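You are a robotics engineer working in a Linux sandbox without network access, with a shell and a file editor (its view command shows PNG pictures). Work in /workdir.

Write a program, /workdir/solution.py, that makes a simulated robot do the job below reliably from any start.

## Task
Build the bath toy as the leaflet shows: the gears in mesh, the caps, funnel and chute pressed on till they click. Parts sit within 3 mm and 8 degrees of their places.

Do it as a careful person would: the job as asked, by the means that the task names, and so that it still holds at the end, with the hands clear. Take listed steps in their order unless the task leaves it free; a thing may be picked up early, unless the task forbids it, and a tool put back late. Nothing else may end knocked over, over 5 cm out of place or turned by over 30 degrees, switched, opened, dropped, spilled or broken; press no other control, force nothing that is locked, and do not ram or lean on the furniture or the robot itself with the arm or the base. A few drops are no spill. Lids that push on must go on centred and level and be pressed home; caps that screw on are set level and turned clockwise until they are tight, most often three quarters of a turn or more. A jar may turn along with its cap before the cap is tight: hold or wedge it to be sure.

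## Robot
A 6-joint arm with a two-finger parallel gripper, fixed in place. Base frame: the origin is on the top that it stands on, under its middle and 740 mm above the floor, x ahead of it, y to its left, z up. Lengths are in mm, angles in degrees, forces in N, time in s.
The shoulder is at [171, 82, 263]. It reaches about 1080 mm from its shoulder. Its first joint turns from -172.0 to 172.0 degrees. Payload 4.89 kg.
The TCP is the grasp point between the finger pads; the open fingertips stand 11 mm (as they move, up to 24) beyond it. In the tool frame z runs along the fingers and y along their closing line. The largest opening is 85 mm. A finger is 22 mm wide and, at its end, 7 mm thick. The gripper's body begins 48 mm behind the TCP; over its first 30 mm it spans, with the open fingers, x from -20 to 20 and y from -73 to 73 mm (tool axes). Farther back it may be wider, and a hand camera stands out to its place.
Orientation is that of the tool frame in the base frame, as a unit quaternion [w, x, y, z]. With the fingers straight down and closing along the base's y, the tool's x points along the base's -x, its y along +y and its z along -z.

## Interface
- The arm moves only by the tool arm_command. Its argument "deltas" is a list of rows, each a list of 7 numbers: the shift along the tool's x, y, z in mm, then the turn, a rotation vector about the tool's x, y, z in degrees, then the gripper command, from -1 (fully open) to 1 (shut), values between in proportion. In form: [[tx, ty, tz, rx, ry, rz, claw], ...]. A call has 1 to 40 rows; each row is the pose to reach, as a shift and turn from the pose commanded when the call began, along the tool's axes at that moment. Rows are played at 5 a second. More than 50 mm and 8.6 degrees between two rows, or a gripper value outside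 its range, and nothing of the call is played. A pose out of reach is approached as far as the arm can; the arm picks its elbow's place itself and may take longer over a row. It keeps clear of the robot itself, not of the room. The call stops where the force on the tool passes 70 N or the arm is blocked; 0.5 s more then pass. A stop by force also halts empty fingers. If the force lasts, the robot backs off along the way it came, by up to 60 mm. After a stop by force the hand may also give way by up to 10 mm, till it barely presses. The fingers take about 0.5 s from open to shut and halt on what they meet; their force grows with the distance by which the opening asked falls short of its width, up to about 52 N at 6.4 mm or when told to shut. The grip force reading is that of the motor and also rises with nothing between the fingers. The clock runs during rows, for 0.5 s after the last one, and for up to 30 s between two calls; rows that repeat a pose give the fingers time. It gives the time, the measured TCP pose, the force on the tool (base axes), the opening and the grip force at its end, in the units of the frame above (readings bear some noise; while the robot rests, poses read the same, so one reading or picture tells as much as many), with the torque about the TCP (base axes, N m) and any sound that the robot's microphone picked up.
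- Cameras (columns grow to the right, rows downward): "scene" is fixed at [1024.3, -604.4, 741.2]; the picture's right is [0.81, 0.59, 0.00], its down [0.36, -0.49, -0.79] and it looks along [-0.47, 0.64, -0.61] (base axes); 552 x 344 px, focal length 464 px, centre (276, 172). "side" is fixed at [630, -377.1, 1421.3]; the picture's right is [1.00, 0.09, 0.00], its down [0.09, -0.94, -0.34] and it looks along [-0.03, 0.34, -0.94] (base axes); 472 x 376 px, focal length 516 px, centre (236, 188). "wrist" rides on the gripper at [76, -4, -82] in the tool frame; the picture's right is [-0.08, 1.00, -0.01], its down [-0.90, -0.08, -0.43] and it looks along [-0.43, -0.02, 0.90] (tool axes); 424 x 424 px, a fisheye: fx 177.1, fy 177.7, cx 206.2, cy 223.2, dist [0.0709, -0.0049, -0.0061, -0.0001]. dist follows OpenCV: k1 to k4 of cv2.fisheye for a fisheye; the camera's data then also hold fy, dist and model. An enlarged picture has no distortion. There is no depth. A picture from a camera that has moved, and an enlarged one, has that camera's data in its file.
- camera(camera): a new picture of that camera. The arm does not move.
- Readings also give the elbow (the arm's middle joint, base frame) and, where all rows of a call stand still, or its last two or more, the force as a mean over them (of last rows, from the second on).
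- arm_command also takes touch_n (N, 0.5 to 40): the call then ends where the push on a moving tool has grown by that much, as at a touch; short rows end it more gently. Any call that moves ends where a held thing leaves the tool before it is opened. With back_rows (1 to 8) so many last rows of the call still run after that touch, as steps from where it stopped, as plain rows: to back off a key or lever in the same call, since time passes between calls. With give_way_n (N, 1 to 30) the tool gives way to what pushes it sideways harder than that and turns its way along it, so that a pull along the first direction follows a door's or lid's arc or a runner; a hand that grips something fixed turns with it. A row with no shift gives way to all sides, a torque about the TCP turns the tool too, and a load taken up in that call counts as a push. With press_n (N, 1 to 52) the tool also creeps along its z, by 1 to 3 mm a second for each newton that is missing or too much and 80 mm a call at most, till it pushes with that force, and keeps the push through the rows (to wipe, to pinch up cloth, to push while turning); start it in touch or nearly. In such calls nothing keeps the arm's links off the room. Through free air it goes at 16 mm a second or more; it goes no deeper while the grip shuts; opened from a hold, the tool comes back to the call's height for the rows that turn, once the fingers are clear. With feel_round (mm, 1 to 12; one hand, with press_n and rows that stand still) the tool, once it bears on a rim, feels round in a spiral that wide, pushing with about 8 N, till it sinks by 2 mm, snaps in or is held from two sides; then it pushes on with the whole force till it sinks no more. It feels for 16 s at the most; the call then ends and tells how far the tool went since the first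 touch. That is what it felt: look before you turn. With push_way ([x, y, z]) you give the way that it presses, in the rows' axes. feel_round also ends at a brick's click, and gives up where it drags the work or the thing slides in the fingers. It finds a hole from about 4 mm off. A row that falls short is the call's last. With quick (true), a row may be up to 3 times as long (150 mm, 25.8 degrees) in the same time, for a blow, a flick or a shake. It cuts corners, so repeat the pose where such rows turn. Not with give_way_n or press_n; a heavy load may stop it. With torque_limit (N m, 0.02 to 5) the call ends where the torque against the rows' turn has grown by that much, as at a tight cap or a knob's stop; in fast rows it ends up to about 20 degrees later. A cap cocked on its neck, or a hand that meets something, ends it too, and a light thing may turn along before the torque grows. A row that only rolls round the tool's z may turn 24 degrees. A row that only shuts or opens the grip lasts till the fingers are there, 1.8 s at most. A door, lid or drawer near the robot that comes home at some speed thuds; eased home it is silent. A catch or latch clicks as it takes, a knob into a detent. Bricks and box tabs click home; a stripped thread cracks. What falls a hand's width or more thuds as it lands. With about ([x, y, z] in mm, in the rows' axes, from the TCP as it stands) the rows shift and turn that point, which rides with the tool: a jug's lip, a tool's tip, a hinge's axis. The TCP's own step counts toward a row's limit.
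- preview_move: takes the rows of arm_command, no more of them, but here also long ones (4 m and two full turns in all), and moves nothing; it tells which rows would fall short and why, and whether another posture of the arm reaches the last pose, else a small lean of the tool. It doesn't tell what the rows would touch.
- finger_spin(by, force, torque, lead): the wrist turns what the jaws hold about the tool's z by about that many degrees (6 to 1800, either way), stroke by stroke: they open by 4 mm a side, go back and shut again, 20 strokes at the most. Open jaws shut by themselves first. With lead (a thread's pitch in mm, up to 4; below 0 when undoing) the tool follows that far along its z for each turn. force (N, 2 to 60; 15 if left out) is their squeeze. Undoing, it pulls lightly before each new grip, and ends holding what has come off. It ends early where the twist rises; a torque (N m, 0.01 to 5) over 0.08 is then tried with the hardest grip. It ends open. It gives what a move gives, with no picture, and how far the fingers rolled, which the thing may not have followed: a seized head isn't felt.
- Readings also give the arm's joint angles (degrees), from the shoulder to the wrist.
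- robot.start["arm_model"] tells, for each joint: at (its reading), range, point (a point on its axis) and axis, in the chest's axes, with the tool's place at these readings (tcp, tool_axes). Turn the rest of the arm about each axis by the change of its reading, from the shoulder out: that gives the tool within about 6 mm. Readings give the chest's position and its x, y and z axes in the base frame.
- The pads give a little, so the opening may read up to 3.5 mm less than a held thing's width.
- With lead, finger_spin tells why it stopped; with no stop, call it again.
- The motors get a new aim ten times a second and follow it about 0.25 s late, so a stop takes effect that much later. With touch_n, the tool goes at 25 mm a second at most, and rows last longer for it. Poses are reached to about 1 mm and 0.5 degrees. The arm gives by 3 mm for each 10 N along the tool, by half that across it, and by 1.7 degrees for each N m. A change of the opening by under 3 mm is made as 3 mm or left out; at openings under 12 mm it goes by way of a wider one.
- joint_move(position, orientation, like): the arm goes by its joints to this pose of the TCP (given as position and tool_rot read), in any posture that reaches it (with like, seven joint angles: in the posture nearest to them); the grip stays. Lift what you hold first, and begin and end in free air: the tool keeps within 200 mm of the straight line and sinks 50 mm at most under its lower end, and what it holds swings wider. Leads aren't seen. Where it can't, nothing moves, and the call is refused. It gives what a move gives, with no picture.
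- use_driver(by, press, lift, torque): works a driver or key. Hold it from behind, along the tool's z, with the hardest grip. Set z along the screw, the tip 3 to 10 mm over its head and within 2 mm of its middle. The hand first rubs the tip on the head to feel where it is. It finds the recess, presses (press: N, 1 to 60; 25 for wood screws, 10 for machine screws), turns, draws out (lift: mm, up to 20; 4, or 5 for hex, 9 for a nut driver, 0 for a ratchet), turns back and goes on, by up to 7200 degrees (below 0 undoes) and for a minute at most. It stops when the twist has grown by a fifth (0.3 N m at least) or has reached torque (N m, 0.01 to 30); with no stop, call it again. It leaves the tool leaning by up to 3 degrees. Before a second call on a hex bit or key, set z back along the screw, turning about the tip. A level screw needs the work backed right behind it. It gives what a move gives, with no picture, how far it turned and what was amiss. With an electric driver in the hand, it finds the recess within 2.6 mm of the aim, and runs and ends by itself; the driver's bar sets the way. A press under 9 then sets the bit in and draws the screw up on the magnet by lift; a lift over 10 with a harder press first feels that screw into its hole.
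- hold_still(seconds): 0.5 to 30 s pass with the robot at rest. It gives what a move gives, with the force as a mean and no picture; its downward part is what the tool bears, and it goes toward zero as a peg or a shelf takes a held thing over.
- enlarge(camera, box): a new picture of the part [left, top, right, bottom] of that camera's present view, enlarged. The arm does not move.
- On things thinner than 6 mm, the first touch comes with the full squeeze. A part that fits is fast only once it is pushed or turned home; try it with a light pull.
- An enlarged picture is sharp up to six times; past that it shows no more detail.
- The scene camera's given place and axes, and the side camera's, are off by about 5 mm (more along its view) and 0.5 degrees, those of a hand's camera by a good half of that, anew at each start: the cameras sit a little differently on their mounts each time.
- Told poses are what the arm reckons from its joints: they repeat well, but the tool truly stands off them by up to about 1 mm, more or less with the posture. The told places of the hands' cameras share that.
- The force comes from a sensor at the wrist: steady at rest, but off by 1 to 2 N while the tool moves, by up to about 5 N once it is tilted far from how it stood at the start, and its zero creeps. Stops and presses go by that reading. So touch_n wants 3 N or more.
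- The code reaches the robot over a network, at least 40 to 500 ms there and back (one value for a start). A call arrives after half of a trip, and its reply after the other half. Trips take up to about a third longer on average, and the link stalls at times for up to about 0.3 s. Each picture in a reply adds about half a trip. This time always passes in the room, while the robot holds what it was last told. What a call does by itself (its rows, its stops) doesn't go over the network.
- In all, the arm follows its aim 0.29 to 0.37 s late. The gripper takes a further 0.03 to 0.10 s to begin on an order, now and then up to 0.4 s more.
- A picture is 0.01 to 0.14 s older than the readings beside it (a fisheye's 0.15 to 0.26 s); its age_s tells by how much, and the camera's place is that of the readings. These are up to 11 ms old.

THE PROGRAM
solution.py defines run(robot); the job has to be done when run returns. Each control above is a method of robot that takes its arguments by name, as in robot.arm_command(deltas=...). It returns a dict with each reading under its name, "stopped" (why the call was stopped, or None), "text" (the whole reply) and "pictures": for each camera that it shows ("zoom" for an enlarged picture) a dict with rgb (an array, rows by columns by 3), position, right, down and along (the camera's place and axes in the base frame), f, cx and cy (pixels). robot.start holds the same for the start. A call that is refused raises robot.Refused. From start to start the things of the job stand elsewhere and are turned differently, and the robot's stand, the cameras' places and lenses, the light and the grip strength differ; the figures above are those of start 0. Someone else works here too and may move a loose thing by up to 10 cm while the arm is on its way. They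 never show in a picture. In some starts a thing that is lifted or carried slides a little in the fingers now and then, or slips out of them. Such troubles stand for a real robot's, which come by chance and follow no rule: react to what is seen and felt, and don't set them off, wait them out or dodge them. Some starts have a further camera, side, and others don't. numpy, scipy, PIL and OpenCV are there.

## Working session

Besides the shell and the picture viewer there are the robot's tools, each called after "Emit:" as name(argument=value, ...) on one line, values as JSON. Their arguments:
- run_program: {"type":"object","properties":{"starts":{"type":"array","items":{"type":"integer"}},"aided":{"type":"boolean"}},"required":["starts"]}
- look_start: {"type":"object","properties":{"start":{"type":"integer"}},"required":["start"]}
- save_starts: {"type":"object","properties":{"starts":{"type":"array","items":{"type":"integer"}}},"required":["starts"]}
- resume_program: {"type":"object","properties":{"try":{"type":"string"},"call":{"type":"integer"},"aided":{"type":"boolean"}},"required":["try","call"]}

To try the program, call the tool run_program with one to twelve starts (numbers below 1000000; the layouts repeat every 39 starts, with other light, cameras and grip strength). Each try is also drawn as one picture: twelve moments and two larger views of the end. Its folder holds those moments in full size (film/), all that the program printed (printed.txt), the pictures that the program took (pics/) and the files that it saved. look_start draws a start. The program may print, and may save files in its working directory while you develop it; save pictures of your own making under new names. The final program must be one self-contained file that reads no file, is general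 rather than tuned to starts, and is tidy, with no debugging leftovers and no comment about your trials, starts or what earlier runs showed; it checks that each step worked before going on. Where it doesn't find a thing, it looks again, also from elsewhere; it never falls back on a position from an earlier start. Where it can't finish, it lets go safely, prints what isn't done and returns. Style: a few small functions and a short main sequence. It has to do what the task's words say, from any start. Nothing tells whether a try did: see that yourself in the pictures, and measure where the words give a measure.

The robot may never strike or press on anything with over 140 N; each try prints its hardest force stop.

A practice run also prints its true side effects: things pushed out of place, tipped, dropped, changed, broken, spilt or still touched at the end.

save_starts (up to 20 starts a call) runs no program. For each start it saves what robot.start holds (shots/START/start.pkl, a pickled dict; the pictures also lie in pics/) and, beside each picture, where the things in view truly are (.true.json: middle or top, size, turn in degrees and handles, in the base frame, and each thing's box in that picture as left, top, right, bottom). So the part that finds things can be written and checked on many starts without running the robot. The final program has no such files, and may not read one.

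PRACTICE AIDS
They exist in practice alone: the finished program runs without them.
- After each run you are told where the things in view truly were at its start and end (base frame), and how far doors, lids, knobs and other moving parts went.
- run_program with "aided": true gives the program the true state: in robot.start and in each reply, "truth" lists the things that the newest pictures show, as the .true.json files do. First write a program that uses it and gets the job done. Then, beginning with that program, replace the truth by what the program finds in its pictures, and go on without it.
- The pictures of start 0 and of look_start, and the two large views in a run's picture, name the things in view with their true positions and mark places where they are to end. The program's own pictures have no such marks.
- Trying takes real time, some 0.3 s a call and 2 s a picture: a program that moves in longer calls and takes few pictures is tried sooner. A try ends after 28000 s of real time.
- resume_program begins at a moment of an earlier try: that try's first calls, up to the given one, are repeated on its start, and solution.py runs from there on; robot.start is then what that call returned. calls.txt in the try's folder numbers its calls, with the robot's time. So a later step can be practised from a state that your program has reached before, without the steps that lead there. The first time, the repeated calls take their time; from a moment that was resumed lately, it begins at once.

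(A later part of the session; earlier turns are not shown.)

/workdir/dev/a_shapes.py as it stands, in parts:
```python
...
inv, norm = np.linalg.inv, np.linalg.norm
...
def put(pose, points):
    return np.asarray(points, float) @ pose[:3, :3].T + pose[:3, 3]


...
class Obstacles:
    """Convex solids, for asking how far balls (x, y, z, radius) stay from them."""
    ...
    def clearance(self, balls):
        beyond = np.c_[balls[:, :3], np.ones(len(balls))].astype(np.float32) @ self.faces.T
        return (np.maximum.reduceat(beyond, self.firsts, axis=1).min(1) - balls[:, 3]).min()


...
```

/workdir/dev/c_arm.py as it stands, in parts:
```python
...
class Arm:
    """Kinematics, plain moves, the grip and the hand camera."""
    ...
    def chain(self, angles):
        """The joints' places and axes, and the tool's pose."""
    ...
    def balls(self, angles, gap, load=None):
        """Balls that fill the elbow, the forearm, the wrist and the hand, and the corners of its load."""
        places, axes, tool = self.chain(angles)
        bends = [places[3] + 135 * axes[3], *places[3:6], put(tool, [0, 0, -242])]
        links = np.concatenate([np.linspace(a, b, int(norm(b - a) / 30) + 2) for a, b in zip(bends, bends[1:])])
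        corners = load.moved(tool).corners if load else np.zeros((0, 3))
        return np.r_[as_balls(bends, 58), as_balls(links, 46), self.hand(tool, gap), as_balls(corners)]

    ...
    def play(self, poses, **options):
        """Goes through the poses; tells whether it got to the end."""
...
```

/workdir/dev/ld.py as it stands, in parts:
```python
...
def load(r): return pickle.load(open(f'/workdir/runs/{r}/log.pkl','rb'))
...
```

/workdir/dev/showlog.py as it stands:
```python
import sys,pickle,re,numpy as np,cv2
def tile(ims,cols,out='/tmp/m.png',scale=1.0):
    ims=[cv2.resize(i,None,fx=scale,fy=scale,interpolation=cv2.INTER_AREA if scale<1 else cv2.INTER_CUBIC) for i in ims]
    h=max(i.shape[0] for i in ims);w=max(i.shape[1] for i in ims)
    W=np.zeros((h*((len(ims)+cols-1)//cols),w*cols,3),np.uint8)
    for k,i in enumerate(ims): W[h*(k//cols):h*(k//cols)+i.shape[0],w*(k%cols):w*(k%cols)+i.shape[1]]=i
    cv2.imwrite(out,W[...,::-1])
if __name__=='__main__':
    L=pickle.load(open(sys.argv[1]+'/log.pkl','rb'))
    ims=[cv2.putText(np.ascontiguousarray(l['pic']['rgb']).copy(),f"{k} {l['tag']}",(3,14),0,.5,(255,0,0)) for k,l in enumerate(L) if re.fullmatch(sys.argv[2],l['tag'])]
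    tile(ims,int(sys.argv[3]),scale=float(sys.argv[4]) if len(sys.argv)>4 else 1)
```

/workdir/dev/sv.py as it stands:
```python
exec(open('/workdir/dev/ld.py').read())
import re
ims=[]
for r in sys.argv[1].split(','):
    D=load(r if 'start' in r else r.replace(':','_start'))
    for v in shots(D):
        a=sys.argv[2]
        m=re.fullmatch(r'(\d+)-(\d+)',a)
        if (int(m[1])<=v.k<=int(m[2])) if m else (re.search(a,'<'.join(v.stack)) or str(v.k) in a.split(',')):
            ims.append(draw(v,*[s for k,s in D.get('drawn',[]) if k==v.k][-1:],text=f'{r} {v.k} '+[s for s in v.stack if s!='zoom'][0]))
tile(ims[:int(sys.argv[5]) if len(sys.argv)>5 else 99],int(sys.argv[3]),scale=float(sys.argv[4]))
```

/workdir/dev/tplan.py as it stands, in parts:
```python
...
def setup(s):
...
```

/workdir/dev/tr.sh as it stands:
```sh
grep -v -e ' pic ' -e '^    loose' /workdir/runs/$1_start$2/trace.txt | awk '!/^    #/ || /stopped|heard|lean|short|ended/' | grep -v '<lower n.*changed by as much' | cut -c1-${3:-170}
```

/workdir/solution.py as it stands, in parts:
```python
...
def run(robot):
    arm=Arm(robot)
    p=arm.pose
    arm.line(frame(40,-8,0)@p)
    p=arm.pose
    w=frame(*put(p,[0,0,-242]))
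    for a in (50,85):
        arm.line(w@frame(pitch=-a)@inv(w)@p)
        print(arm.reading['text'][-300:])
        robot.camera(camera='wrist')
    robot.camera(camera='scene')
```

```bash
cd /workdir && python3 - <<'E'
exec(open('/workdir/dev/ld.py').read())
ims=[]
for s in (27,66,105,144,183,3,30,34):
    S=pickle.load(open(f'shots/{s}/start.pkl','rb'));print(s,S['position'],S['joint angles'])
    for n in ('side','wrist'):
        if n in S['pictures']: ims.append(cv2.resize(np.ascontiguousarray(S['pictures'][n]['rgb']),(472,400)))
tile(ims,4,scale=1)
E
```

```text
27 [353.0, 121.2, 370.8] [-2.7, -28.7, 0.0, 122.1, 93.3, 90.0, -2.8]
66 [353.5, 120.8, 370.5] [-2.8, -28.7, 0.0, 122.1, 93.4, 90.0, -2.8]
105 [352.7, 121.1, 370.5] [-2.7, -28.7, 0.0, 122.1, 93.2, 90.0, -2.8]
144 [353.4, 120.7, 371.0] [-2.8, -28.7, 0.0, 122.0, 93.3, 90.0, -2.7]
183 [353.5, 120.9, 371.3] [-2.8, -28.8, 0.0, 122.0, 93.3, 90.0, -2.8]
3 [592.1, -147.5, 271.9] [-29.5, 11.0, 0.0, 104.1, 115.1, 90.0, -29.6]
30 [523.0, -72.3, 328.7] [-25.4, -3.4, 0.0, 110.7, 107.3, 90.0, -25.5]
34 [542.6, -142.4, 304.0] [-31.8, 2.6, 0.0, 108.5, 111.2, 90.2, -31.7]
```

View /tmp/m.png

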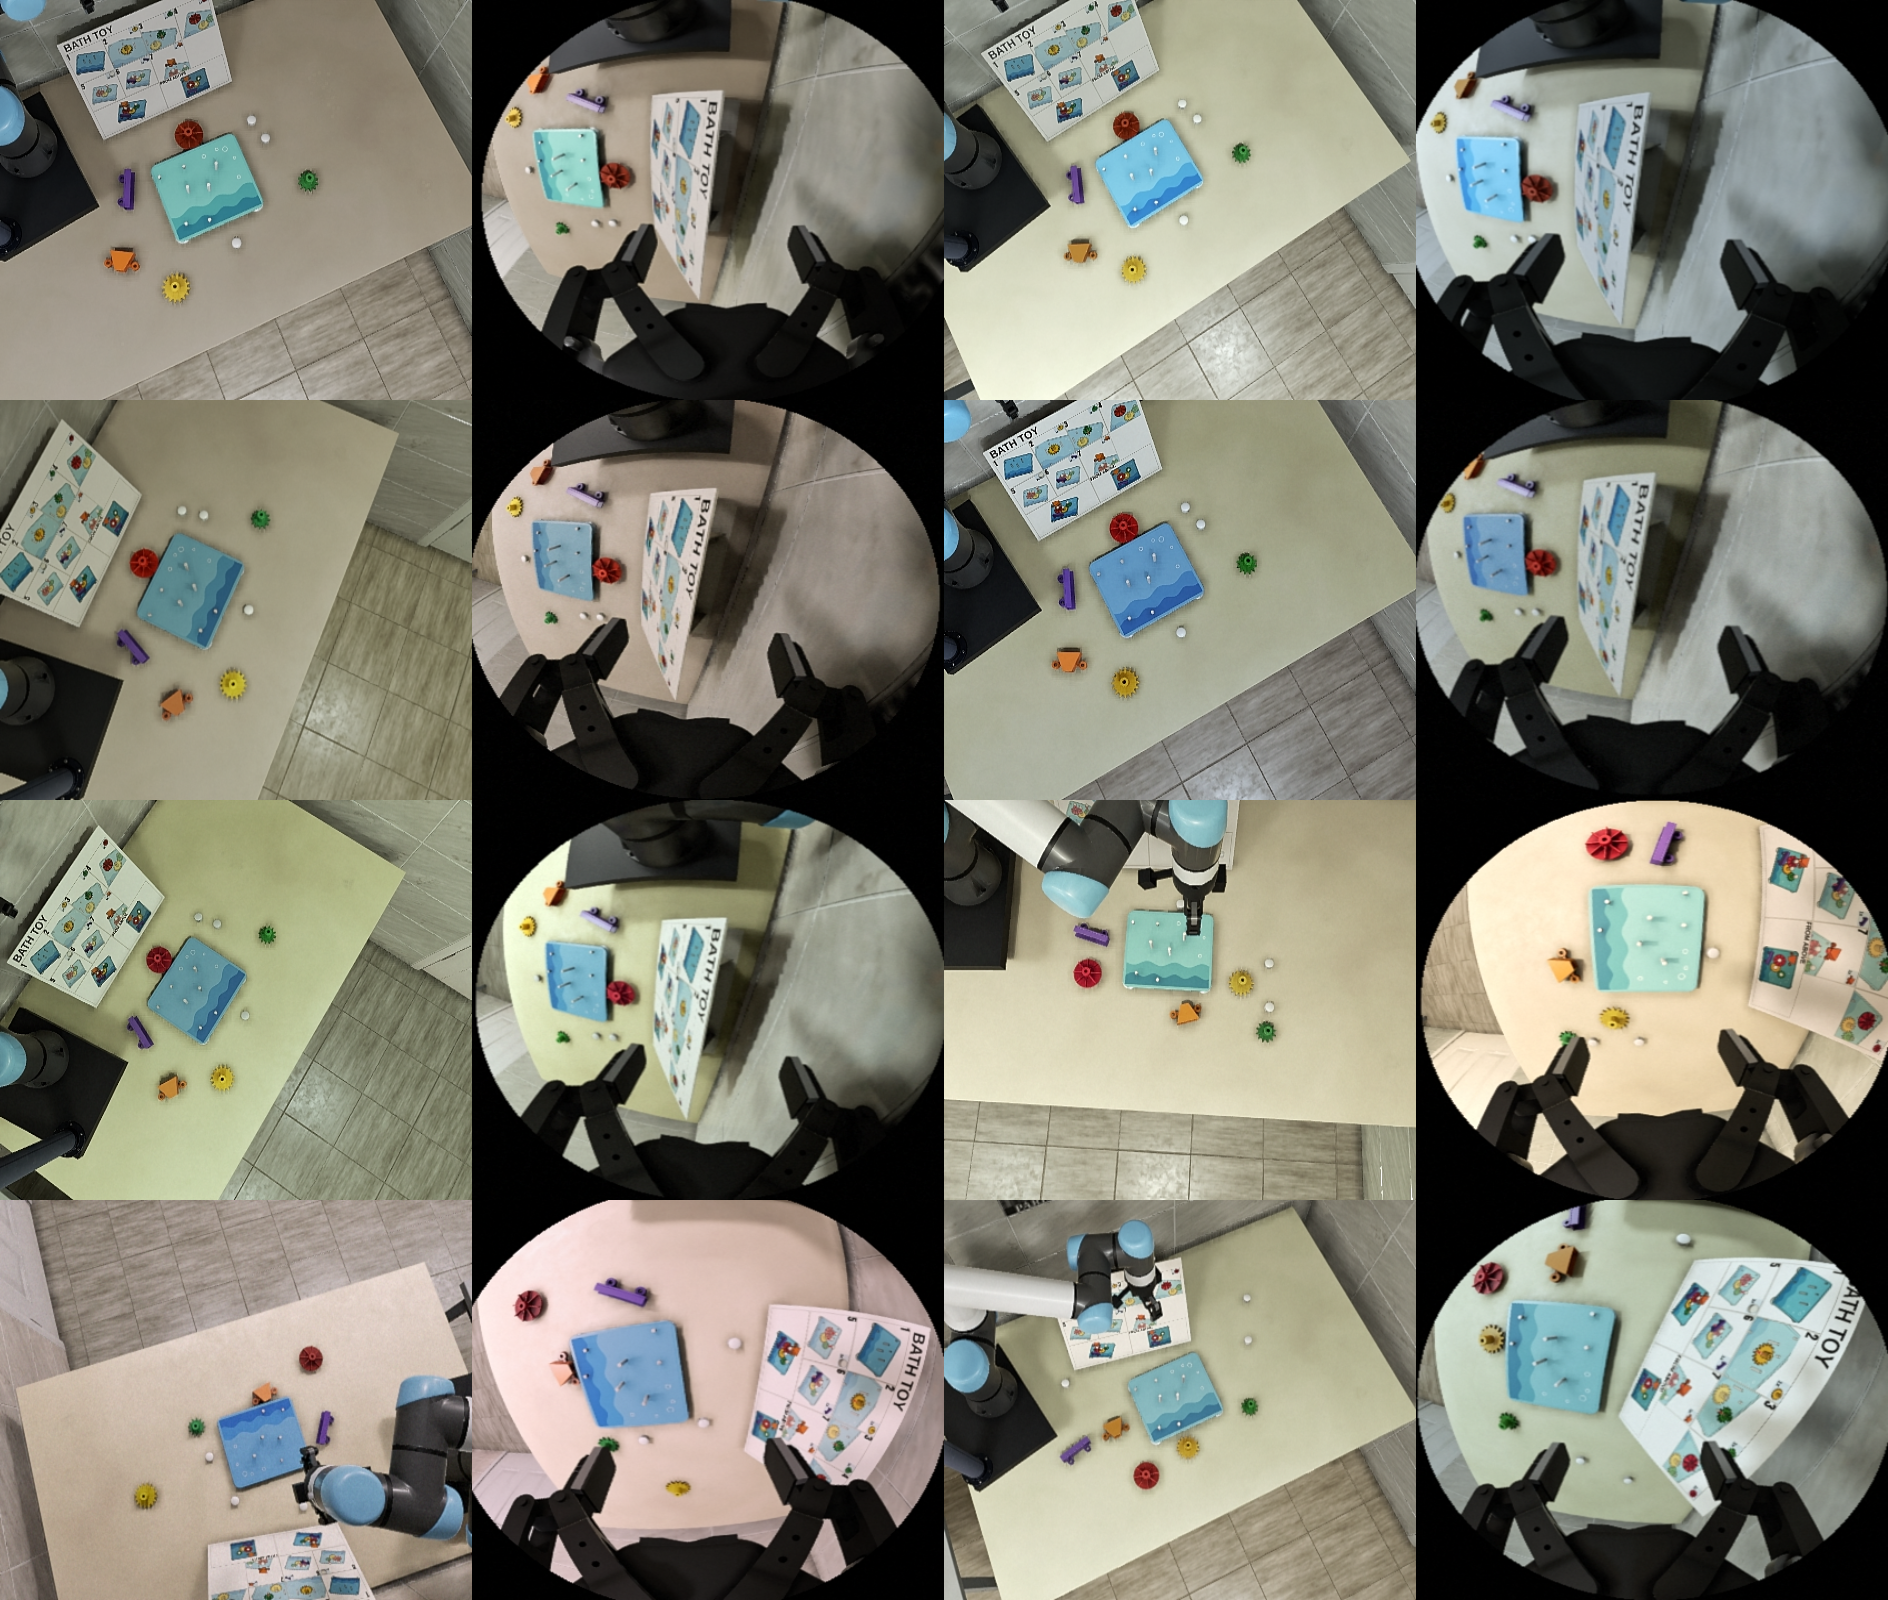

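```bash
cd /workdir && sed -i 's/frame(pitch=-a)/frame(pitch=a)/; s/for a in (50,85)/for a in (60,95)/; s/frame(40,-8,0)/frame(10,0,0)/' solution.py
```

```text
(no output)
```

Emit:
run_program(starts=[27], aided=true)

```text
start 27: the program ran to its end; ended at 9 s after 6 calls; force stops 0; side effects: none; picture: runs/015_start27/film.png
truly, at the start (base frame, mm): paddle wheel middle [455.0, -141.0, 9.0], turned 108.0 degrees; large gear middle [225.0, -481.0, 9.0], turned -146.0 degrees; small gear middle [680.0, -424.0, 9.0], turned 102.0 degrees; hub cap middle [422.0, -465.0, 0.0], turned -11.0 degrees; hub cap middle [633.0, -194.0, 0.0], turned -4.0 degrees; hub cap middle [640.0, -260.0, 0.0], turned 72.0 degrees; toy funnel middle [132.0, -351.0, 7.0], turned -37.0 degrees; water chute middle [230.0, -189.0, 6.0], turned -106.0 degrees; leaflet middle [450.0, 49.0, 120.0], turned -5.0 degrees
truly, at the end (base frame, mm): paddle wheel middle [455.0, -141.0, 9.0], turned 108.0 degrees; large gear middle [225.0, -481.0, 9.0], turned -146.0 degrees; small gear middle [680.0, -424.0, 9.0], turned 102.0 degrees; hub cap middle [422.0, -465.0, 0.0], turned -11.0 degrees; hub cap middle [633.0, -194.0, 0.0], turned -4.0 degrees; hub cap middle [640.0, -260.0, 0.0], turned 72.0 degrees; toy funnel middle [132.0, -351.0, 7.0], turned -37.0 degrees; water chute middle [230.0, -189.0, 6.0], turned -106.0 degrees
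: [0.07, 0.19, -0.16]
finger_gap: 85.1
grasp_force: 0.1
joint angles: [-2.2, -19.5, 0.0, 104.3, 24.8, 92.1, -1.1]
elbow: [-82.2, 13.1, 664.0]
joints allow a turn about the tool's z of: [170.0, -170.0]
chest position: [-0.0, -0.0, 263.1]
chest axes: [[1.0, 0.0, 0.0], [0.0, 1.0, 0.0], [0.0, 0.0, 1.0]]
: [-0.17, 0.18, -0.25]
finger_gap: 85.1
grasp_force: 0.0
joint angles: [-2.6, -11.4, 0.0, 96.6, -9.8, 92.7, -0.1]
elbow: [-24.0, 10.9, 680.0]
joints allow a turn about the tool's z of: [170.0, -170.0]
chest position: [-0.0, -0.0, 263.1]
chest axes: [[1.0, 0.0, 0.0], [0.0, 1.0, 0.0], [0.0, 0.0, 1.0]]
```

```bash
cd /workdir && ls runs/015_start27/pics; python3 - <<'E'
exec(open('/workdir/dev/ld.py').read())
fs=sorted(glob.glob('runs/015_start27/pics/*wrist.png'))[-2:]
tile([cv2.imread(f)[...,::-1].copy() for f in fs],2,scale=1.8)
E
```

```text
000_scene.json
000_scene.png
000_side.json
000_side.png
000_wrist.json
000_wrist.png
004_wrist.json
004_wrist.png
006_wrist.json
006_wrist.png
007_scene.json
007_scene.png
```

View /tmp/m.png

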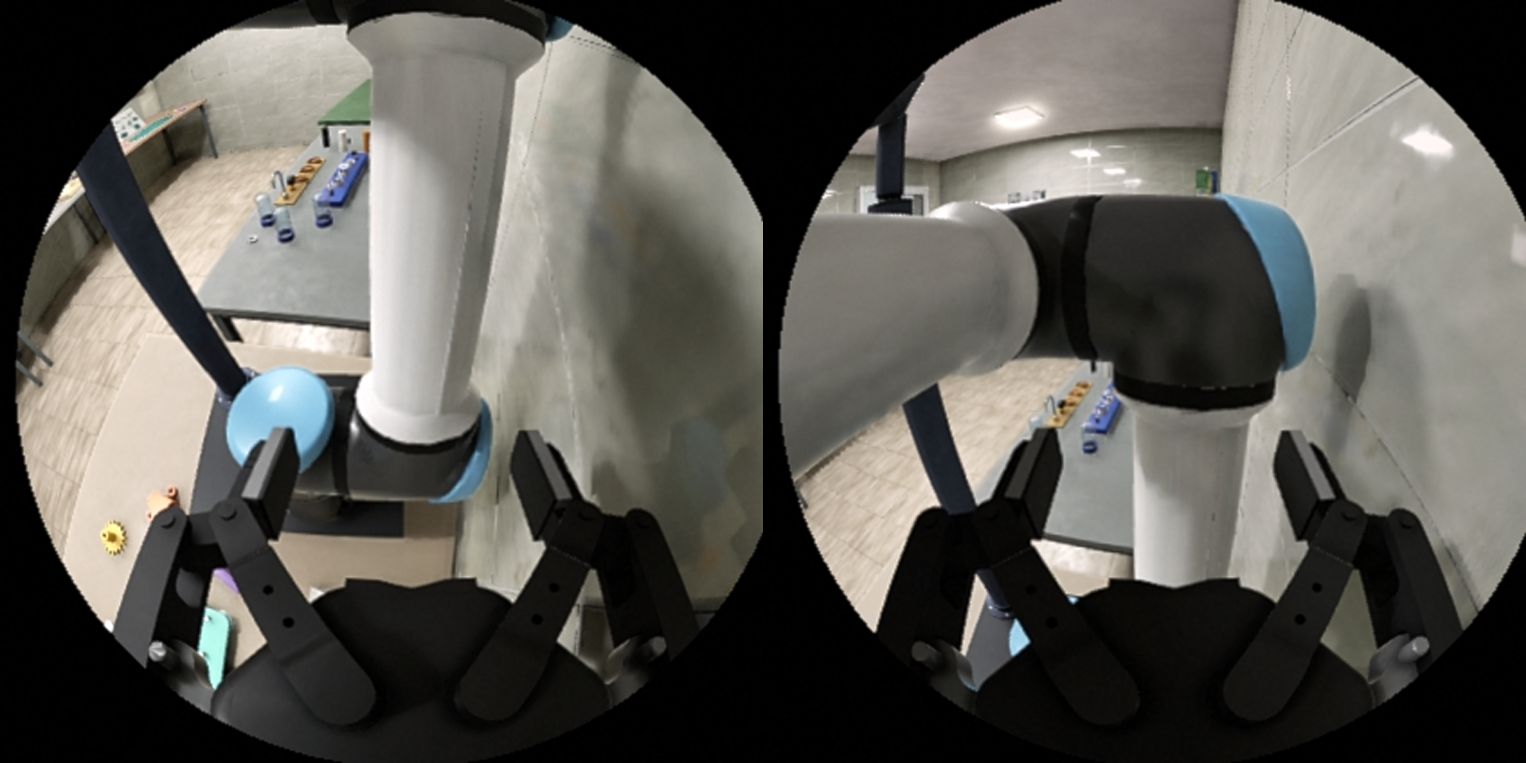

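```bash
cd /workdir && cat dev/a_shapes.py dev/b_vision.py dev/c_arm.py > solution.py; cat >> solution.py <<'E'
def run(robot):
    arm=Arm(robot)
    def go(b,n):
        a=np.array(arm.reading['joint angles'])
        ok=arm.play([arm.chain(q)[2] for q in np.linspace(a,b,n+1)[1:]])
        print(ok,arm.reading['joint angles'][:2],arm.reading['position'],[k for k in arm.reading if 'leant' in k])
        return ok
    go([-2.7,-14,0,128,114,90,-2.8],10)
    go([-2.7,-4,0,118,114,90,-2.8],10)
    for j in (-4,-5,-6,-7,-8,-9,-10,-12,-14,-17,-20,-25):
        if not go([j,0,0,110,110,90,j],4): break
E
python3 - <<'E'
__name__='x'
exec(open('/workdir/dev/tplan.py').read())
arm,b=setup(27)
for q in ([-2.7,-28.7,0,122,93.3,90,-2.8],[-2.7,-14,0,128,114,90,-2.8],[-2.7,-4,0,118,114,90,-2.8],[-2.7,-14,0,106,92,90,-2.8],[-2.7,0,0,94,94,90,-2.8],[-7,0,0,110,110,90,-7],[-7,0,0,94,94,90,-7],[-20,0,0,94,94,90,-20]):
    q=np.array(q,float);B=arm.balls(q,85);print(arm.chain(q)[2][:3,3],Obstacles(b.leaflet).clearance(B),(put(inv(b.board),B[5:,:3])[:,1]+B[5:,3]).max(),(put(inv(b.board),B[:5,:3])[:,1]+58))
E
```

```text
[353.6  121.   371.43] 37.39839172363281 477.51247213435886 [428.2  293.65 325.52 452.15 460.25]
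[421.57 117.79 274.15] -4.616851806640625 483.0568569777318 [436.46 301.9  331.07 457.7  465.79]
[494.67 114.34 285.75] -0.7472991943359375 489.02009537643914 [442.42 307.86 337.03 463.66 471.75]
[455.19 116.21 419.92] 58.22029113769531 485.799910548566 [436.46 301.9  333.81 460.44 468.53]
[557.2  111.39 418.88] 55.7847900390625 494.1208586895166 [444.84 310.28 342.13 468.76 476.86]
[541.57  76.6  312.15] 33.35563659667969 457.6051578490473 [445.3  310.3  312.69 439.74 440.34]
[564.1   73.83 418.88] 53.545379638671875 457.7532000607413 [445.3  310.3  312.84 439.88 440.49]
[567.64 -41.35 418.88] 131.53512573242188 429.8641662177954 [441.86 310.13 224.63 348.59 326.71]
```

```bash
cd /workdir && sed -i 's/go(\[-2.7,-14,0,128,114,90,-2.8\],10)/go([-3.5,-14,0,106,92,90,-2.8],10)/; s/go(\[-2.7,-4,0,118,114,90,-2.8\],10)/go([-4.5,0,0,94,94,90,-2.8],10)/; s/(-4,-5,/(-5,/; s/110,110,90,j/94,94,90,j/' solution.py; tail -12 solution.py
```

```text
def run(robot):
    arm=Arm(robot)
    def go(b,n):
        a=np.array(arm.reading['joint angles'])
        ok=arm.play([arm.chain(q)[2] for q in np.linspace(a,b,n+1)[1:]])
        print(ok,arm.reading['joint angles'][:2],arm.reading['position'],[k for k in arm.reading if 'leant' in k])
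        return ok
    go([-3.5,-14,0,106,92,90,-2.8],10)
    go([-4.5,0,0,94,94,90,-2.8],10)
    for j in (-5,-6,-7,-8,-9,-10,-12,-14,-17,-20,-25):
        if not go([j,0,0,94,94,90,j],4): break
```

Emit:
run_program(starts=[27], aided=true)

```text
start 27: the program ran to its end; ended at 8 s after 3 calls; force stops 0; side effects: none; picture: runs/016_start27/film.png
truly, at the start (base frame, mm): paddle wheel middle [455.0, -141.0, 9.0], turned 108.0 degrees; large gear middle [225.0, -481.0, 9.0], turned -146.0 degrees; small gear middle [680.0, -424.0, 9.0], turned 102.0 degrees; hub cap middle [422.0, -465.0, 0.0], turned -11.0 degrees; hub cap middle [633.0, -194.0, 0.0], turned -4.0 degrees; hub cap middle [640.0, -260.0, 0.0], turned 72.0 degrees; toy funnel middle [132.0, -351.0, 7.0], turned -37.0 degrees; water chute middle [230.0, -189.0, 6.0], turned -106.0 degrees; leaflet middle [450.0, 49.0, 120.0], turned -5.0 degrees
truly, at the end (base frame, mm): paddle wheel middle [455.0, -141.0, 9.0], turned 108.0 degrees; large gear middle [225.0, -481.0, 9.0], turned -146.0 degrees; small gear middle [680.0, -424.0, 9.0], turned 102.0 degrees; hub cap middle [422.0, -465.0, 0.0], turned -11.0 degrees; hub cap middle [633.0, -194.0, 0.0], turned -4.0 degrees; hub cap middle [640.0, -260.0, 0.0], turned 72.0 degrees; toy funnel middle [132.0, -351.0, 7.0], turned -37.0 degrees; water chute middle [230.0, -189.0, 6.0], turned -106.0 degrees; leaflet middle [450.0, 49.0, 120.0], turned -5.0 degrees
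True [-3.3, -13.8] [457.0, 110.8, 420.4] []
False [-4.2, -3.0] [538.4, 99.6, 422.8] ['the upper arm leant on something, up to 54 N']
False [-4.2, -2.8] [540.5, 99.4, 424.8] ['the upper arm leant on something, up to 63 N']
```

```bash
cd /workdir && python3 - <<'E'
import json
for s in (27,66,105,144,183):
    t=json.load(open(f'shots/{s}/pics/000_side.true.json'))['things']
    print(s,[(x['name'][:5],x['centre'],x['size'][0]) for x in t if x['name'] in('large gear','small gear','leaflet')])
__name__='x'
exec(open('/workdir/dev/tplan.py').read())
print([(s,*put(inv(setup(s)[1].board),[60,0,0])[:2].round().tolist()) for s in range(39)])
E
```

```text
27 [('large', [225.0, -481.0, 9.0], 76.0), ('small', [680.0, -424.0, 9.0], 59.0), ('leafl', [450.0, 49.0, 120.0], 409.0)]
66 [('large', [225.0, -481.0, 9.0], 76.0), ('small', [680.0, -424.0, 9.0], 59.0), ('leafl', [450.0, 49.0, 120.0], 409.0)]
105 [('large', [225.0, -481.0, 9.0], 76.0), ('small', [680.0, -424.0, 9.0], 59.0), ('leafl', [450.0, 49.0, 120.0], 409.0)]
144 [('large', [225.0, -481.0, 9.0], 76.0), ('small', [680.0, -424.0, 9.0], 59.0), ('leafl', [450.0, 49.0, 120.0], 409.0)]
183 [('large', [225.0, -481.0, 9.0], 76.0), ('small', [680.0, -424.0, 9.0], 59.0), ('leafl', [450.0, 49.0, 120.0], 409.0)]
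[(0, -483.0, -235.0), (1, 481.0, -239.0), (2, 490.0, -269.0), (3, -489.0, 119.0), (4, 504.0, -215.0), (5, 491.0, -238.0), (6, 482.0, -203.0), (7, 474.0, -248.0), (8, 434.0, -219.0), (9, 423.0, -281.0), (10, 460.0, -217.0), (11, -494.0, -208.0), (12, -489.0, -213.0), (13, 493.0, -198.0), (14, 485.0, -226.0), (15, -563.0, 81.0), (16, 473.0, -132.0), (17, -504.0, -223.0), (18, 477.0, -224.0), (19, 509.0, -227.0), (20, 447.0, -217.0), (21, 490.0, -266.0), (22, 417.0, -252.0), (23, 516.0, -288.0), (24, 544.0, 181.0), (25, 480.0, -132.0), (26, -515.0, -238.0), (27, -397.0, 245.0), (28, 420.0, -253.0), (29, 487.0, -230.0), (30, -507.0, 223.0), (31, 439.0, -182.0), (32, 488.0, 214.0), (33, -539.0, -226.0), (34, -513.0, 216.0), (35, -566.0, 176.0), (36, 396.0, -266.0), (37, 482.0, -280.0), (38, 512.0, -208.0)]
```

```bash
cd /workdir && cat dev/a_shapes.py dev/b_vision.py dev/c_arm.py > solution.py; cat >> solution.py <<'E'
def run(robot):
    arm=Arm(robot)
    def go(b,n):
        a=np.array(arm.reading['joint angles'])
        ok=arm.play([arm.chain(q)[2] for q in np.linspace(a,b,n+1)[1:]])
        print(ok,arm.reading['joint angles'][:2],arm.reading['elbow'],arm.reading['chest axes'][1],[k for k in arm.reading if 'leant' in k])
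        return ok
    go([-2.7,-28.7,0,100,71.3,90,-2.8],10)
    go([-2.7,-70,0,105,35,90,-2.8],18)
    for j in (-4,-5,-5.6,-6.1,-6.5,-6.9,-7.3,-7.7):
        if not go([j,-70,0,105,35,90,j],4): break
```

```text
bash: warning: here-document at line 167 delimited by end-of-file (wanted `E')
```

Emit:
run_program(starts=[27], aided=true)

```text
start 27: the program ran to its end; ended at 23 s after 10 calls; force stops 0; side effects: none; picture: runs/017_start27/film.png
truly, at the start (base frame, mm): paddle wheel middle [455.0, -141.0, 9.0], turned 108.0 degrees; large gear middle [225.0, -481.0, 9.0], turned -146.0 degrees; small gear middle [680.0, -424.0, 9.0], turned 102.0 degrees; hub cap middle [422.0, -465.0, 0.0], turned -11.0 degrees; hub cap middle [633.0, -194.0, 0.0], turned -4.0 degrees; hub cap middle [640.0, -260.0, 0.0], turned 72.0 degrees; toy funnel middle [132.0, -351.0, 7.0], turned -37.0 degrees; water chute middle [230.0, -189.0, 6.0], turned -106.0 degrees; leaflet middle [450.0, 49.0, 120.0], turned -5.0 degrees
truly, at the end (base frame, mm): paddle wheel middle [455.0, -141.0, 9.0], turned 108.0 degrees; large gear middle [225.0, -481.0, 9.0], turned -146.0 degrees; small gear middle [680.0, -424.0, 9.0], turned 102.0 degrees; hub cap middle [422.0, -465.0, 0.0], turned -11.0 degrees; hub cap middle [633.0, -194.0, 0.0], turned -4.0 degrees; hub cap middle [640.0, -260.0, 0.0], turned 72.0 degrees; toy funnel middle [132.0, -351.0, 7.0], turned -37.0 degrees; water chute middle [230.0, -189.0, 6.0], turned -106.0 degrees
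True [-2.6, -28.5] [-142.0, 16.1, 636.1] [0.0, 1.0, 0.0] []
False [-3.6, -66.0] [-327.2, 31.0, 435.9] [0.0, 1.0, 0.0] []
True [-3.9, -70.0] [-338.0, 34.1, 409.0] [0.0, 1.0, 0.0] []
True [-5.4, -70.1] [-337.1, 45.0, 407.9] [0.0, 1.0, 0.0] []
True [-5.8, -70.1] [-337.1, 47.9, 407.9] [0.0, 1.0, 0.0] []
True [-6.2, -70.0] [-336.0, 50.1, 409.0] [0.0, 1.0, 0.0] []
True [-6.7, -70.1] [-335.9, 53.0, 407.8] [0.0, 1.0, 0.0] []
True [-6.9, -70.0] [-335.9, 55.0, 409.1] [0.0, 1.0, 0.0] []
True [-6.5, -69.7] [-335.1, 52.0, 410.9] [0.0, 1.0, 0.0] []
False [-6.7, -69.7] [-334.8, 54.0, 409.9] [0.0002, 1.0, 0.0] ['the upper arm leant on something, up to 66 N']
```

```bash
cd /workdir && for s in 3 8 35 20; do echo == $s; grep -v ' pic ' runs/013_start$s/trace.txt | sed -n '/STEP chute/,$p' | grep -e press -e lower -e heard -e Trying -e STEP -e inspect | cut -c1-190 | head -14; done; echo; sh dev/tr.sh 013 35 200 | grep -e heard -e 'stopped' -e STEP -e Trying -e inspect -e found| cut -c1-200 | sed -n 8,60p
```

```text
== 3
STEP chute
    #355 t405.7 play<line<lower n7 {'touch_n': 6} p[490.8, -199.7, 56.4] f[-0.1, 0.4, 1.5] g15.9 stopped in row 7: the force on the tool changed by as much as was aske 
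  lower 1.8 [-0.  0.]
    #356 t407.6 play<press<mount n6 {'press_n': 12} p[491.0, -199.5, 56.0] f[-2.3, 2.6, 11.4] g15.9  
    #357 t409.4 play<press<mount n6 {'press_n': 24} p[491.2, -200.1, 55.7] f[-1.7, 4.7, 22.1] g15.9  
Trying again: there is no room to press the chute
STEP chute
    #401 t455.6 play<line<lower n7 {'touch_n': 6} p[490.0, -199.4, 55.7] f[-0.3, 0.1, 0.8] g15.9 stopped in row 7: the force on the tool changed by as much as was aske 
  lower 1.9 [-0.2 -0. ]
    #402 t457.5 play<press<mount n6 {'press_n': 12} p[490.5, -199.6, 55.5] f[-2.2, 1.9, 11.5] g15.9  
    #403 t459.4 play<press<mount n6 {'press_n': 24} p[490.5, -199.3, 55.2] f[-5.8, 4.5, 25.5] g15.9  
Trying again: there is no room to press the chute
STEP chute
    #444 t502.8 play<line<lower n7 {'touch_n': 6} p[490.9, -199.6, 56.3] f[-0.2, 0.0, 0.7] g15.9 stopped in row 7: the force on the tool changed by as much as was aske 
== 8
STEP chute
    #413 t495.0 play<line<lower n7 {'touch_n': 6} p[505.5, -255.6, 50.0] f[-0.1, 0.7, 1.1] g18.0 stopped in row 7: the force on the tool changed by as much as was aske 
  lower 2.3 [0.3 0. ]
    #414 t496.9 play<press<mount n6 {'press_n': 12} p[505.5, -255.9, 48.9] f[-1.2, 2.0, 13.0] g18.0  
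    #415 t498.8 play<press<mount n6 {'press_n': 24} p[505.3, -255.9, 47.9] f[-3.1, 3.5, 24.0] g18.0  {'heard': 'snap'}
  inspect [-0.  -0.5  0.6] 0.94
STEP funnel
Trying again: the fingers missed the funnel
STEP funnel
    #485 t577.2 play<line<lower n7 {'touch_n': 6} p[495.1, -398.4, 57.0] f[-0.4, -0.3, -1.7] g47.2 stopped in row 7: the force on the tool changed by as much as was aske {'heard': 'snap'}
  lower 1.2 [ 0.2 -0.2]
  inspect [-0.1 -0.4  0.7] 0.89
== 35
STEP chute
    #346 t398.5 play<line<lower n7 {'touch_n': 6} p[181.4, 570.0, 60.3] f[-1.4, -0.1, 0.9] g17.2 stopped in row 7: the force on the tool changed by as much as was aske 
  lower 1.6 [-0.4  0.2]
    #347 t400.4 play<press<mount n6 {'press_n': 12} p[181.1, 570.3, 59.9] f[-2.5, -3.8, 12.8] g17.2  
    #348 t402.2 play<press<mount n6 {'press_n': 24} p[181.2, 570.3, 59.8] f[-5.8, -5.7, 23.3] g17.2  
Trying again: there is no room to press the chute
STEP chute
    #390 t447.0 play<line<lower n7 {'touch_n': 6} p[181.3, 570.7, 67.5] f[-0.6, 0.4, -0.9] g17.2 stopped in row 4: the force on the tool changed by as much as was aske 
  lower 9.4 [-0.4  0. ]
    #391 t448.9 play<press<mount n6 {'press_n': 12} p[181.3, 570.9, 59.7] f[-4.6, -1.8, 10.3] g17.2  
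    #392 t450.7 play<press<mount n6 {'press_n': 24} p[181.2, 571.1, 59.6] f[-6.0, -5.2, 23.2] g17.2  
Trying again: there is no room to press the chute
STEP chute
    #434 t495.4 play<line<lower n7 {'touch_n': 6} p[181.1, 570.2, 60.1] f[-1.5, 0.3, 0.4] g17.2 stopped in row 7: the force on the tool changed by as much as was aske 
== 20
STEP chute
    #400 t568.4 play<line<lower n7 {'touch_n': 6} p[379.4, -394.6, 49.7] f[-0.1, -0.4, 1.9] g16.7 stopped in row 7: the force on the tool changed by as much as was aske 
  lower 2.9 [ 0.2 -0.2]
    #401 t570.6 play<press<mount n6 {'press_n': 12} p[379.4, -395.2, 48.6] f[-2.2, 1.1, 10.1] g16.7  
    #402 t572.7 play<press<mount n6 {'press_n': 24} p[379.4, -395.1, 47.9] f[-4.0, 2.7, 23.0] g16.7  
Trying again: there is no room to press the chute
STEP chute
    #443 t627.7 play<line<lower n7 {'touch_n': 6} p[378.4, -394.6, 62.3] f[0.1, 0.1, 1.2] g17.1 stopped in row 7: the force on the tool changed by as much as was aske 
  lower 2.1 [-0.6 -0.2]
    #444 t629.8 play<press<mount n6 {'press_n': 12} p[378.7, -394.9, 61.9] f[-2.1, 0.7, 13.3] g17.1  
    #445 t631.9 play<press<mount n6 {'press_n': 24} p[378.7, -395.1, 61.8] f[-3.8, 3.1, 23.8] g17.1  
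Trying again: there is no room to press the chute
STEP chute
    #487 t687.3 play<line<lower n7 {'touch_n': 6} p[380.0, -395.3, 70.3] f[-0.7, 0.2, 0.4] g17.1 stopped in row 4: the force on the tool changed by as much as was aske 

  found paddle wheel [ 17.8 423.5  11.9] tilt 0 score 0.97
    #167 t190.8 play<jaws<take n3  p[17.6, 423.9, 44.3] f[-0.5, 0.1, -0.5] g22.4 stopped in row 3: the held thing left the tool; the commanded pose is  
  inspect [-0.7  0.9 -0.2] 1.0
STEP cap
  found cap [ 72.  796.6   2.2] tilt 0 score 1.0
    #218 t249.6 play<press<mount n6 {'press_n': 24} p[121.4, 612.1, 75.1] f[-2.0, -7.8, 24.6] g24.5  {'heard': 'snap'}
  inspect [0.1 0.1 0.6] 1.0
STEP cap
  found cap [293.1 298.5   1.9] tilt 0 score 0.99
    #246 t279.2 play<jaws<take n3  p[292.9, 298.3, 20.9] f[-0.2, 0.2, 0.1] g24.5 stopped in row 3: the held thing left the tool; the commanded pose is  
    #258 t296.0 play<press<mount n6 {'press_n': 12} p[70.3, 640.5, 75.5] f[-1.1, -4.4, 12.2] g24.5  {'heard': 'snap'}
  inspect [0.  0.3 0.2] 1.0
STEP cap
  found cap [ 11.6 838.    2. ] tilt 0 score 1.0
    #303 t344.5 play<press<mount n6 {'press_n': 24} p[116.3, 558.5, 75.7] f[-2.5, -7.2, 23.3] g24.5  {'heard': 'snap'}
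  inspect [0.4 0.8 1.5] 1.0
STEP chute
  found chute [120.1 461.2   7.8] tilt 0 score 0.88
Trying again: there is no room to press the chute
STEP chute
  found chute [187.9 570.1  28.1] tilt 0 score 0.97
Trying again: there is no room to press the chute
STEP chute
  found chute [187.7 570.2  28.6] tilt 0 score 0.95
Trying again: there is no room to press the chute
STEP chute
  found chute [187.8 570.1  28.3] tilt 0 score 0.96
Trying again: there is no room to press the chute
STEP chute
  found chute [187.3 569.7  27.9] tilt 0 score 0.95
    #516 t600.6 play<jaws<take n3  p[180.6, 570.4, 59.7] f[0.0, 0.1, 0.9] g17.7 stopped in row 3: the held thing left the tool; the commanded pose is  
Trying again: there is no room to press the chute
STEP chute
  found chute [187.7 570.1  28.2] tilt 0 score 0.97
Trying again: there is no room to press the chute
STEP chute
  found chute [187.5 570.2  27.9] tilt 0 score 0.97
    #609 t702.5 play<line<rise n5  p[181.2, 570.2, 133.0] f[-0.2, -0.1, -0.2] g0.0 stopped in row 5: the held thing left the tool; the commanded pose is  
Trying again: the chute could not be lifted
STEP chute
  found chute [175.4 574.6  30.5] tilt 8 score 0.87
    #640 t739.4 play<line<rise n5  p[172.4, 573.0, 137.5] f[0.2, 0.0, -0.8] g17.2  {'heard': 'pop'}
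Trying again: there is no room to press the chute
```

```bash
cd /workdir && grep -B5 'fingers missed' runs/013_start8/trace.txt | cut -c1-200; sh dev/tr.sh 013 0 330 | sed -n '/STEP chute/,$p' | head -24;  grep -B7 -A12 'has moved' runs/013_start0/trace.txt | cut -c1-160 | grep -v ' #'
```

```text
  last look [-0.1 -0.2  0. ] 1.0
    #208 t244.0 play<line<settle n1  p[500.0, -162.5, 54.6] f[1.2, 0.6, -0.2] g38.9  
    #209 t246.1 play<line<take n7 {'touch_n': 6} p[499.6, -162.8, 24.3] f[0.4, 0.2, -0.2] g38.9  
    #210 t247.6 play<jaws<take n3  p[499.5, -162.6, 24.1] f[0.5, 0.3, 0.3] g24.8  
    #211 t249.1 play<jaws<take n3  p[499.5, -162.6, 24.0] f[0.7, 0.3, -0.1] g0.0  
Trying again: the fingers missed the cap
--
    #441 pic zoom<take
  last look [0.1 0.1 0. ] 0.9
    #442 t527.4 play<line<settle n2  p[199.8, -423.6, 67.3] f[1.0, -0.2, -0.1] g60.5  
    #443 t529.3 play<line<take n6 {'touch_n': 6} p[199.2, -423.5, 38.2] f[1.5, 0.6, -0.1] g60.5  
    #444 t530.9 play<jaws<take n3  p[199.3, -423.4, 37.4] f[1.2, -0.1, -0.4] g56.5 stopped in row 3: the held thing left the tool; the commanded pose is  
Trying again: the fingers missed the funnel
STEP chute
    PREVIEW would fall short: row 12, 13, 14 (row 12: the arm would meet the robot's body; short by 23.0 mm and 2.0 degrees; no clear posture reaches the last pose from here; it does with the tool turned by [-11.
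    PREVIEW would fall short: row 14, 15, 16 (row 14: the arm would meet the robot's body; short by 22.0 mm and 0.0 degrees; no clear posture reaches the last pose from here)
    PREVIEW would fall short: row 18, 19, 20, 21, 22, 23, 24, 25 (row 18: the arm would meet the robot's body; short by 5.0 mm and 4.0 degrees; no clear posture reaches the last pose from here; it does with the t
    PREVIEW would fall short: row 12, 13 (row 12: the arm would meet the robot's body; short by 10.0 mm and 2.0 degrees; no clear posture reaches the last pose from here; it does with the tool turned by [-14.0, -
    PREVIEW would fall short: row 5, 6, 7, 8, 9, 10, 11, 12, 13, 14, 15, 16, 17, 18, 19, 20, 21, 22, 23, 24, 25 (row 5: the arm would meet the robot's body; short by 5.0 mm and 8.0 degrees; no clear posture reach
    PREVIEW would fall short: row 5, 6, 7, 8, 9, 10, 11, 12, 13, 14, 15, 16, 17, 18, 19, 20, 21, 22, 23 (row 5: the arm would meet the robot's body; short by 4.0 mm and 7.0 degrees; no clear posture reaches the l
    PREVIEW would fall short: row 2, 3, 4 (row 2: the arm would meet the robot's body; short by 29.0 mm and 0.0 degrees; no clear posture reaches the last pose from here; it does with the tool turned by [-15.0, 0
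    PREVIEW would fall short: row 5, 6, 7, 8, 9, 10, 11, 12, 13, 14, 15, 16, 17, 18, 19, 20 (row 5: the arm would meet the robot's body; short by 4.0 mm and 8.0 degrees; no clear posture reaches the last pose fro
    upright 0.81 [176.   54.9  -5.2] 0.82 [1.761e+02 5.620e+01 1.000e-01]
  found chute [184.9  51.   14.1] tilt 0 score 0.82
    PREVIEW would fall short: row 9 (row 9: the arm would meet the robot's body; short by 85.0 mm and 0.0 degrees; no clear posture reaches the last pose from here; it does with the tool turned by [-13.0, -1.0, 8
    PREVIEW would fall short: row 33 (row 33: the arm would meet the robot's body; short by 85.0 mm and 0.0 degrees; no clear posture reaches the last pose from here; it does with the tool turned by [5.0, 9.0, -1
    PREVIEW would fall short: row 9 (row 9: the arm would meet the robot's body; short by 89.0 mm and 0.0 degrees; no clear posture reaches the last pose from here; it does with the tool turned by [-13.0, 8.0, 0.
    PREVIEW would fall short: row 9 (row 9: the arm would meet the robot's body; short by 82.0 mm and 0.0 degrees; no clear posture reaches the last pose from here; it does with the tool turned by [-13.0, -1.0, 8
    PREVIEW would fall short: row 11 (row 11: the arm would meet the robot's body; short by 86.0 mm and 0.0 degrees; another posture of the arm reaches the last pose)
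    PREVIEW would fall short: row 11 (row 11: the arm would meet the robot's body; short by 86.0 mm and 0.0 degrees; another posture of the arm reaches the last pose)
    PREVIEW would fall short: row 11 (row 11: the arm would meet the robot's body; short by 86.0 mm and 0.0 degrees; another posture of the arm reaches the last pose)
    PREVIEW would fall short: row 15 (row 15: the arm would meet the robot's body; short by 86.0 mm and 0.0 degrees; another posture of the arm reaches the last pose)
    PREVIEW would fall short: row 18 (row 18: the arm would meet the robot's body; short by 86.0 mm and 0.0 degrees; another posture of the arm reaches the last pose)
    PREVIEW would fall short: row 21 (row 21: the arm would meet the robot's body; short by 86.0 mm and 0.0 degrees; another posture of the arm reaches the last pose)
    PREVIEW would fall short: row 27 (row 27: the arm would meet the robot's body; short by 86.0 mm and 0.0 degrees; another posture of the arm reaches the last pose)
    PREVIEW would fall short: row 9 (row 9: the arm would meet the robot's body; short by 71.0 mm and 0.0 degrees; no clear posture reaches the last pose from here; it does with the tool turned by [-5.0, 12.0, -8
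    PREVIEW would fall short: row 33 (row 33: the arm would meet the robot's body; short by 82.0 mm and 0.0 degrees; no clear posture reaches the last pose from here; it does with the tool turned by [5.0, 9.0, -1
  found paddle wheel [960.4  79.7  17.3] tilt 0 score 0.99
  grip 0 0.0 [545. 135.  17.]
  last look [1.6 2.9 0. ] 0.03
Trying again: the paddle wheel has moved
    loose [('paddle wheel', 0.99, 934.0, 14.0), ('chute', 0.97, 185.0, 51.0), ('funnel', 0.95, 340.0, 230.0), ('funnel', 0.88, 594.0, 112.0), ('cap', 0.88, 235.
STEP paddle wheel
    loose [('paddle wheel', 0.99, 934.0, 14.0), ('chute', 0.97, 185.0, 51.0), ('funnel', 0.95, 340.0, 230.0), ('funnel', 0.88, 594.0, 112.0), ('cap', 0.88, 235.
```

```bash
cd /workdir && n=$(sed -n '/STEP chute/,$p' runs/013_start0/trace.txt | grep ' pic ' | head -3 | sed 's/.*#\([0-9]*\).*/\1/' | paste -sd,); python3 dev/sv.py 013:0 $n 3 1
```

```text
(no output)
```

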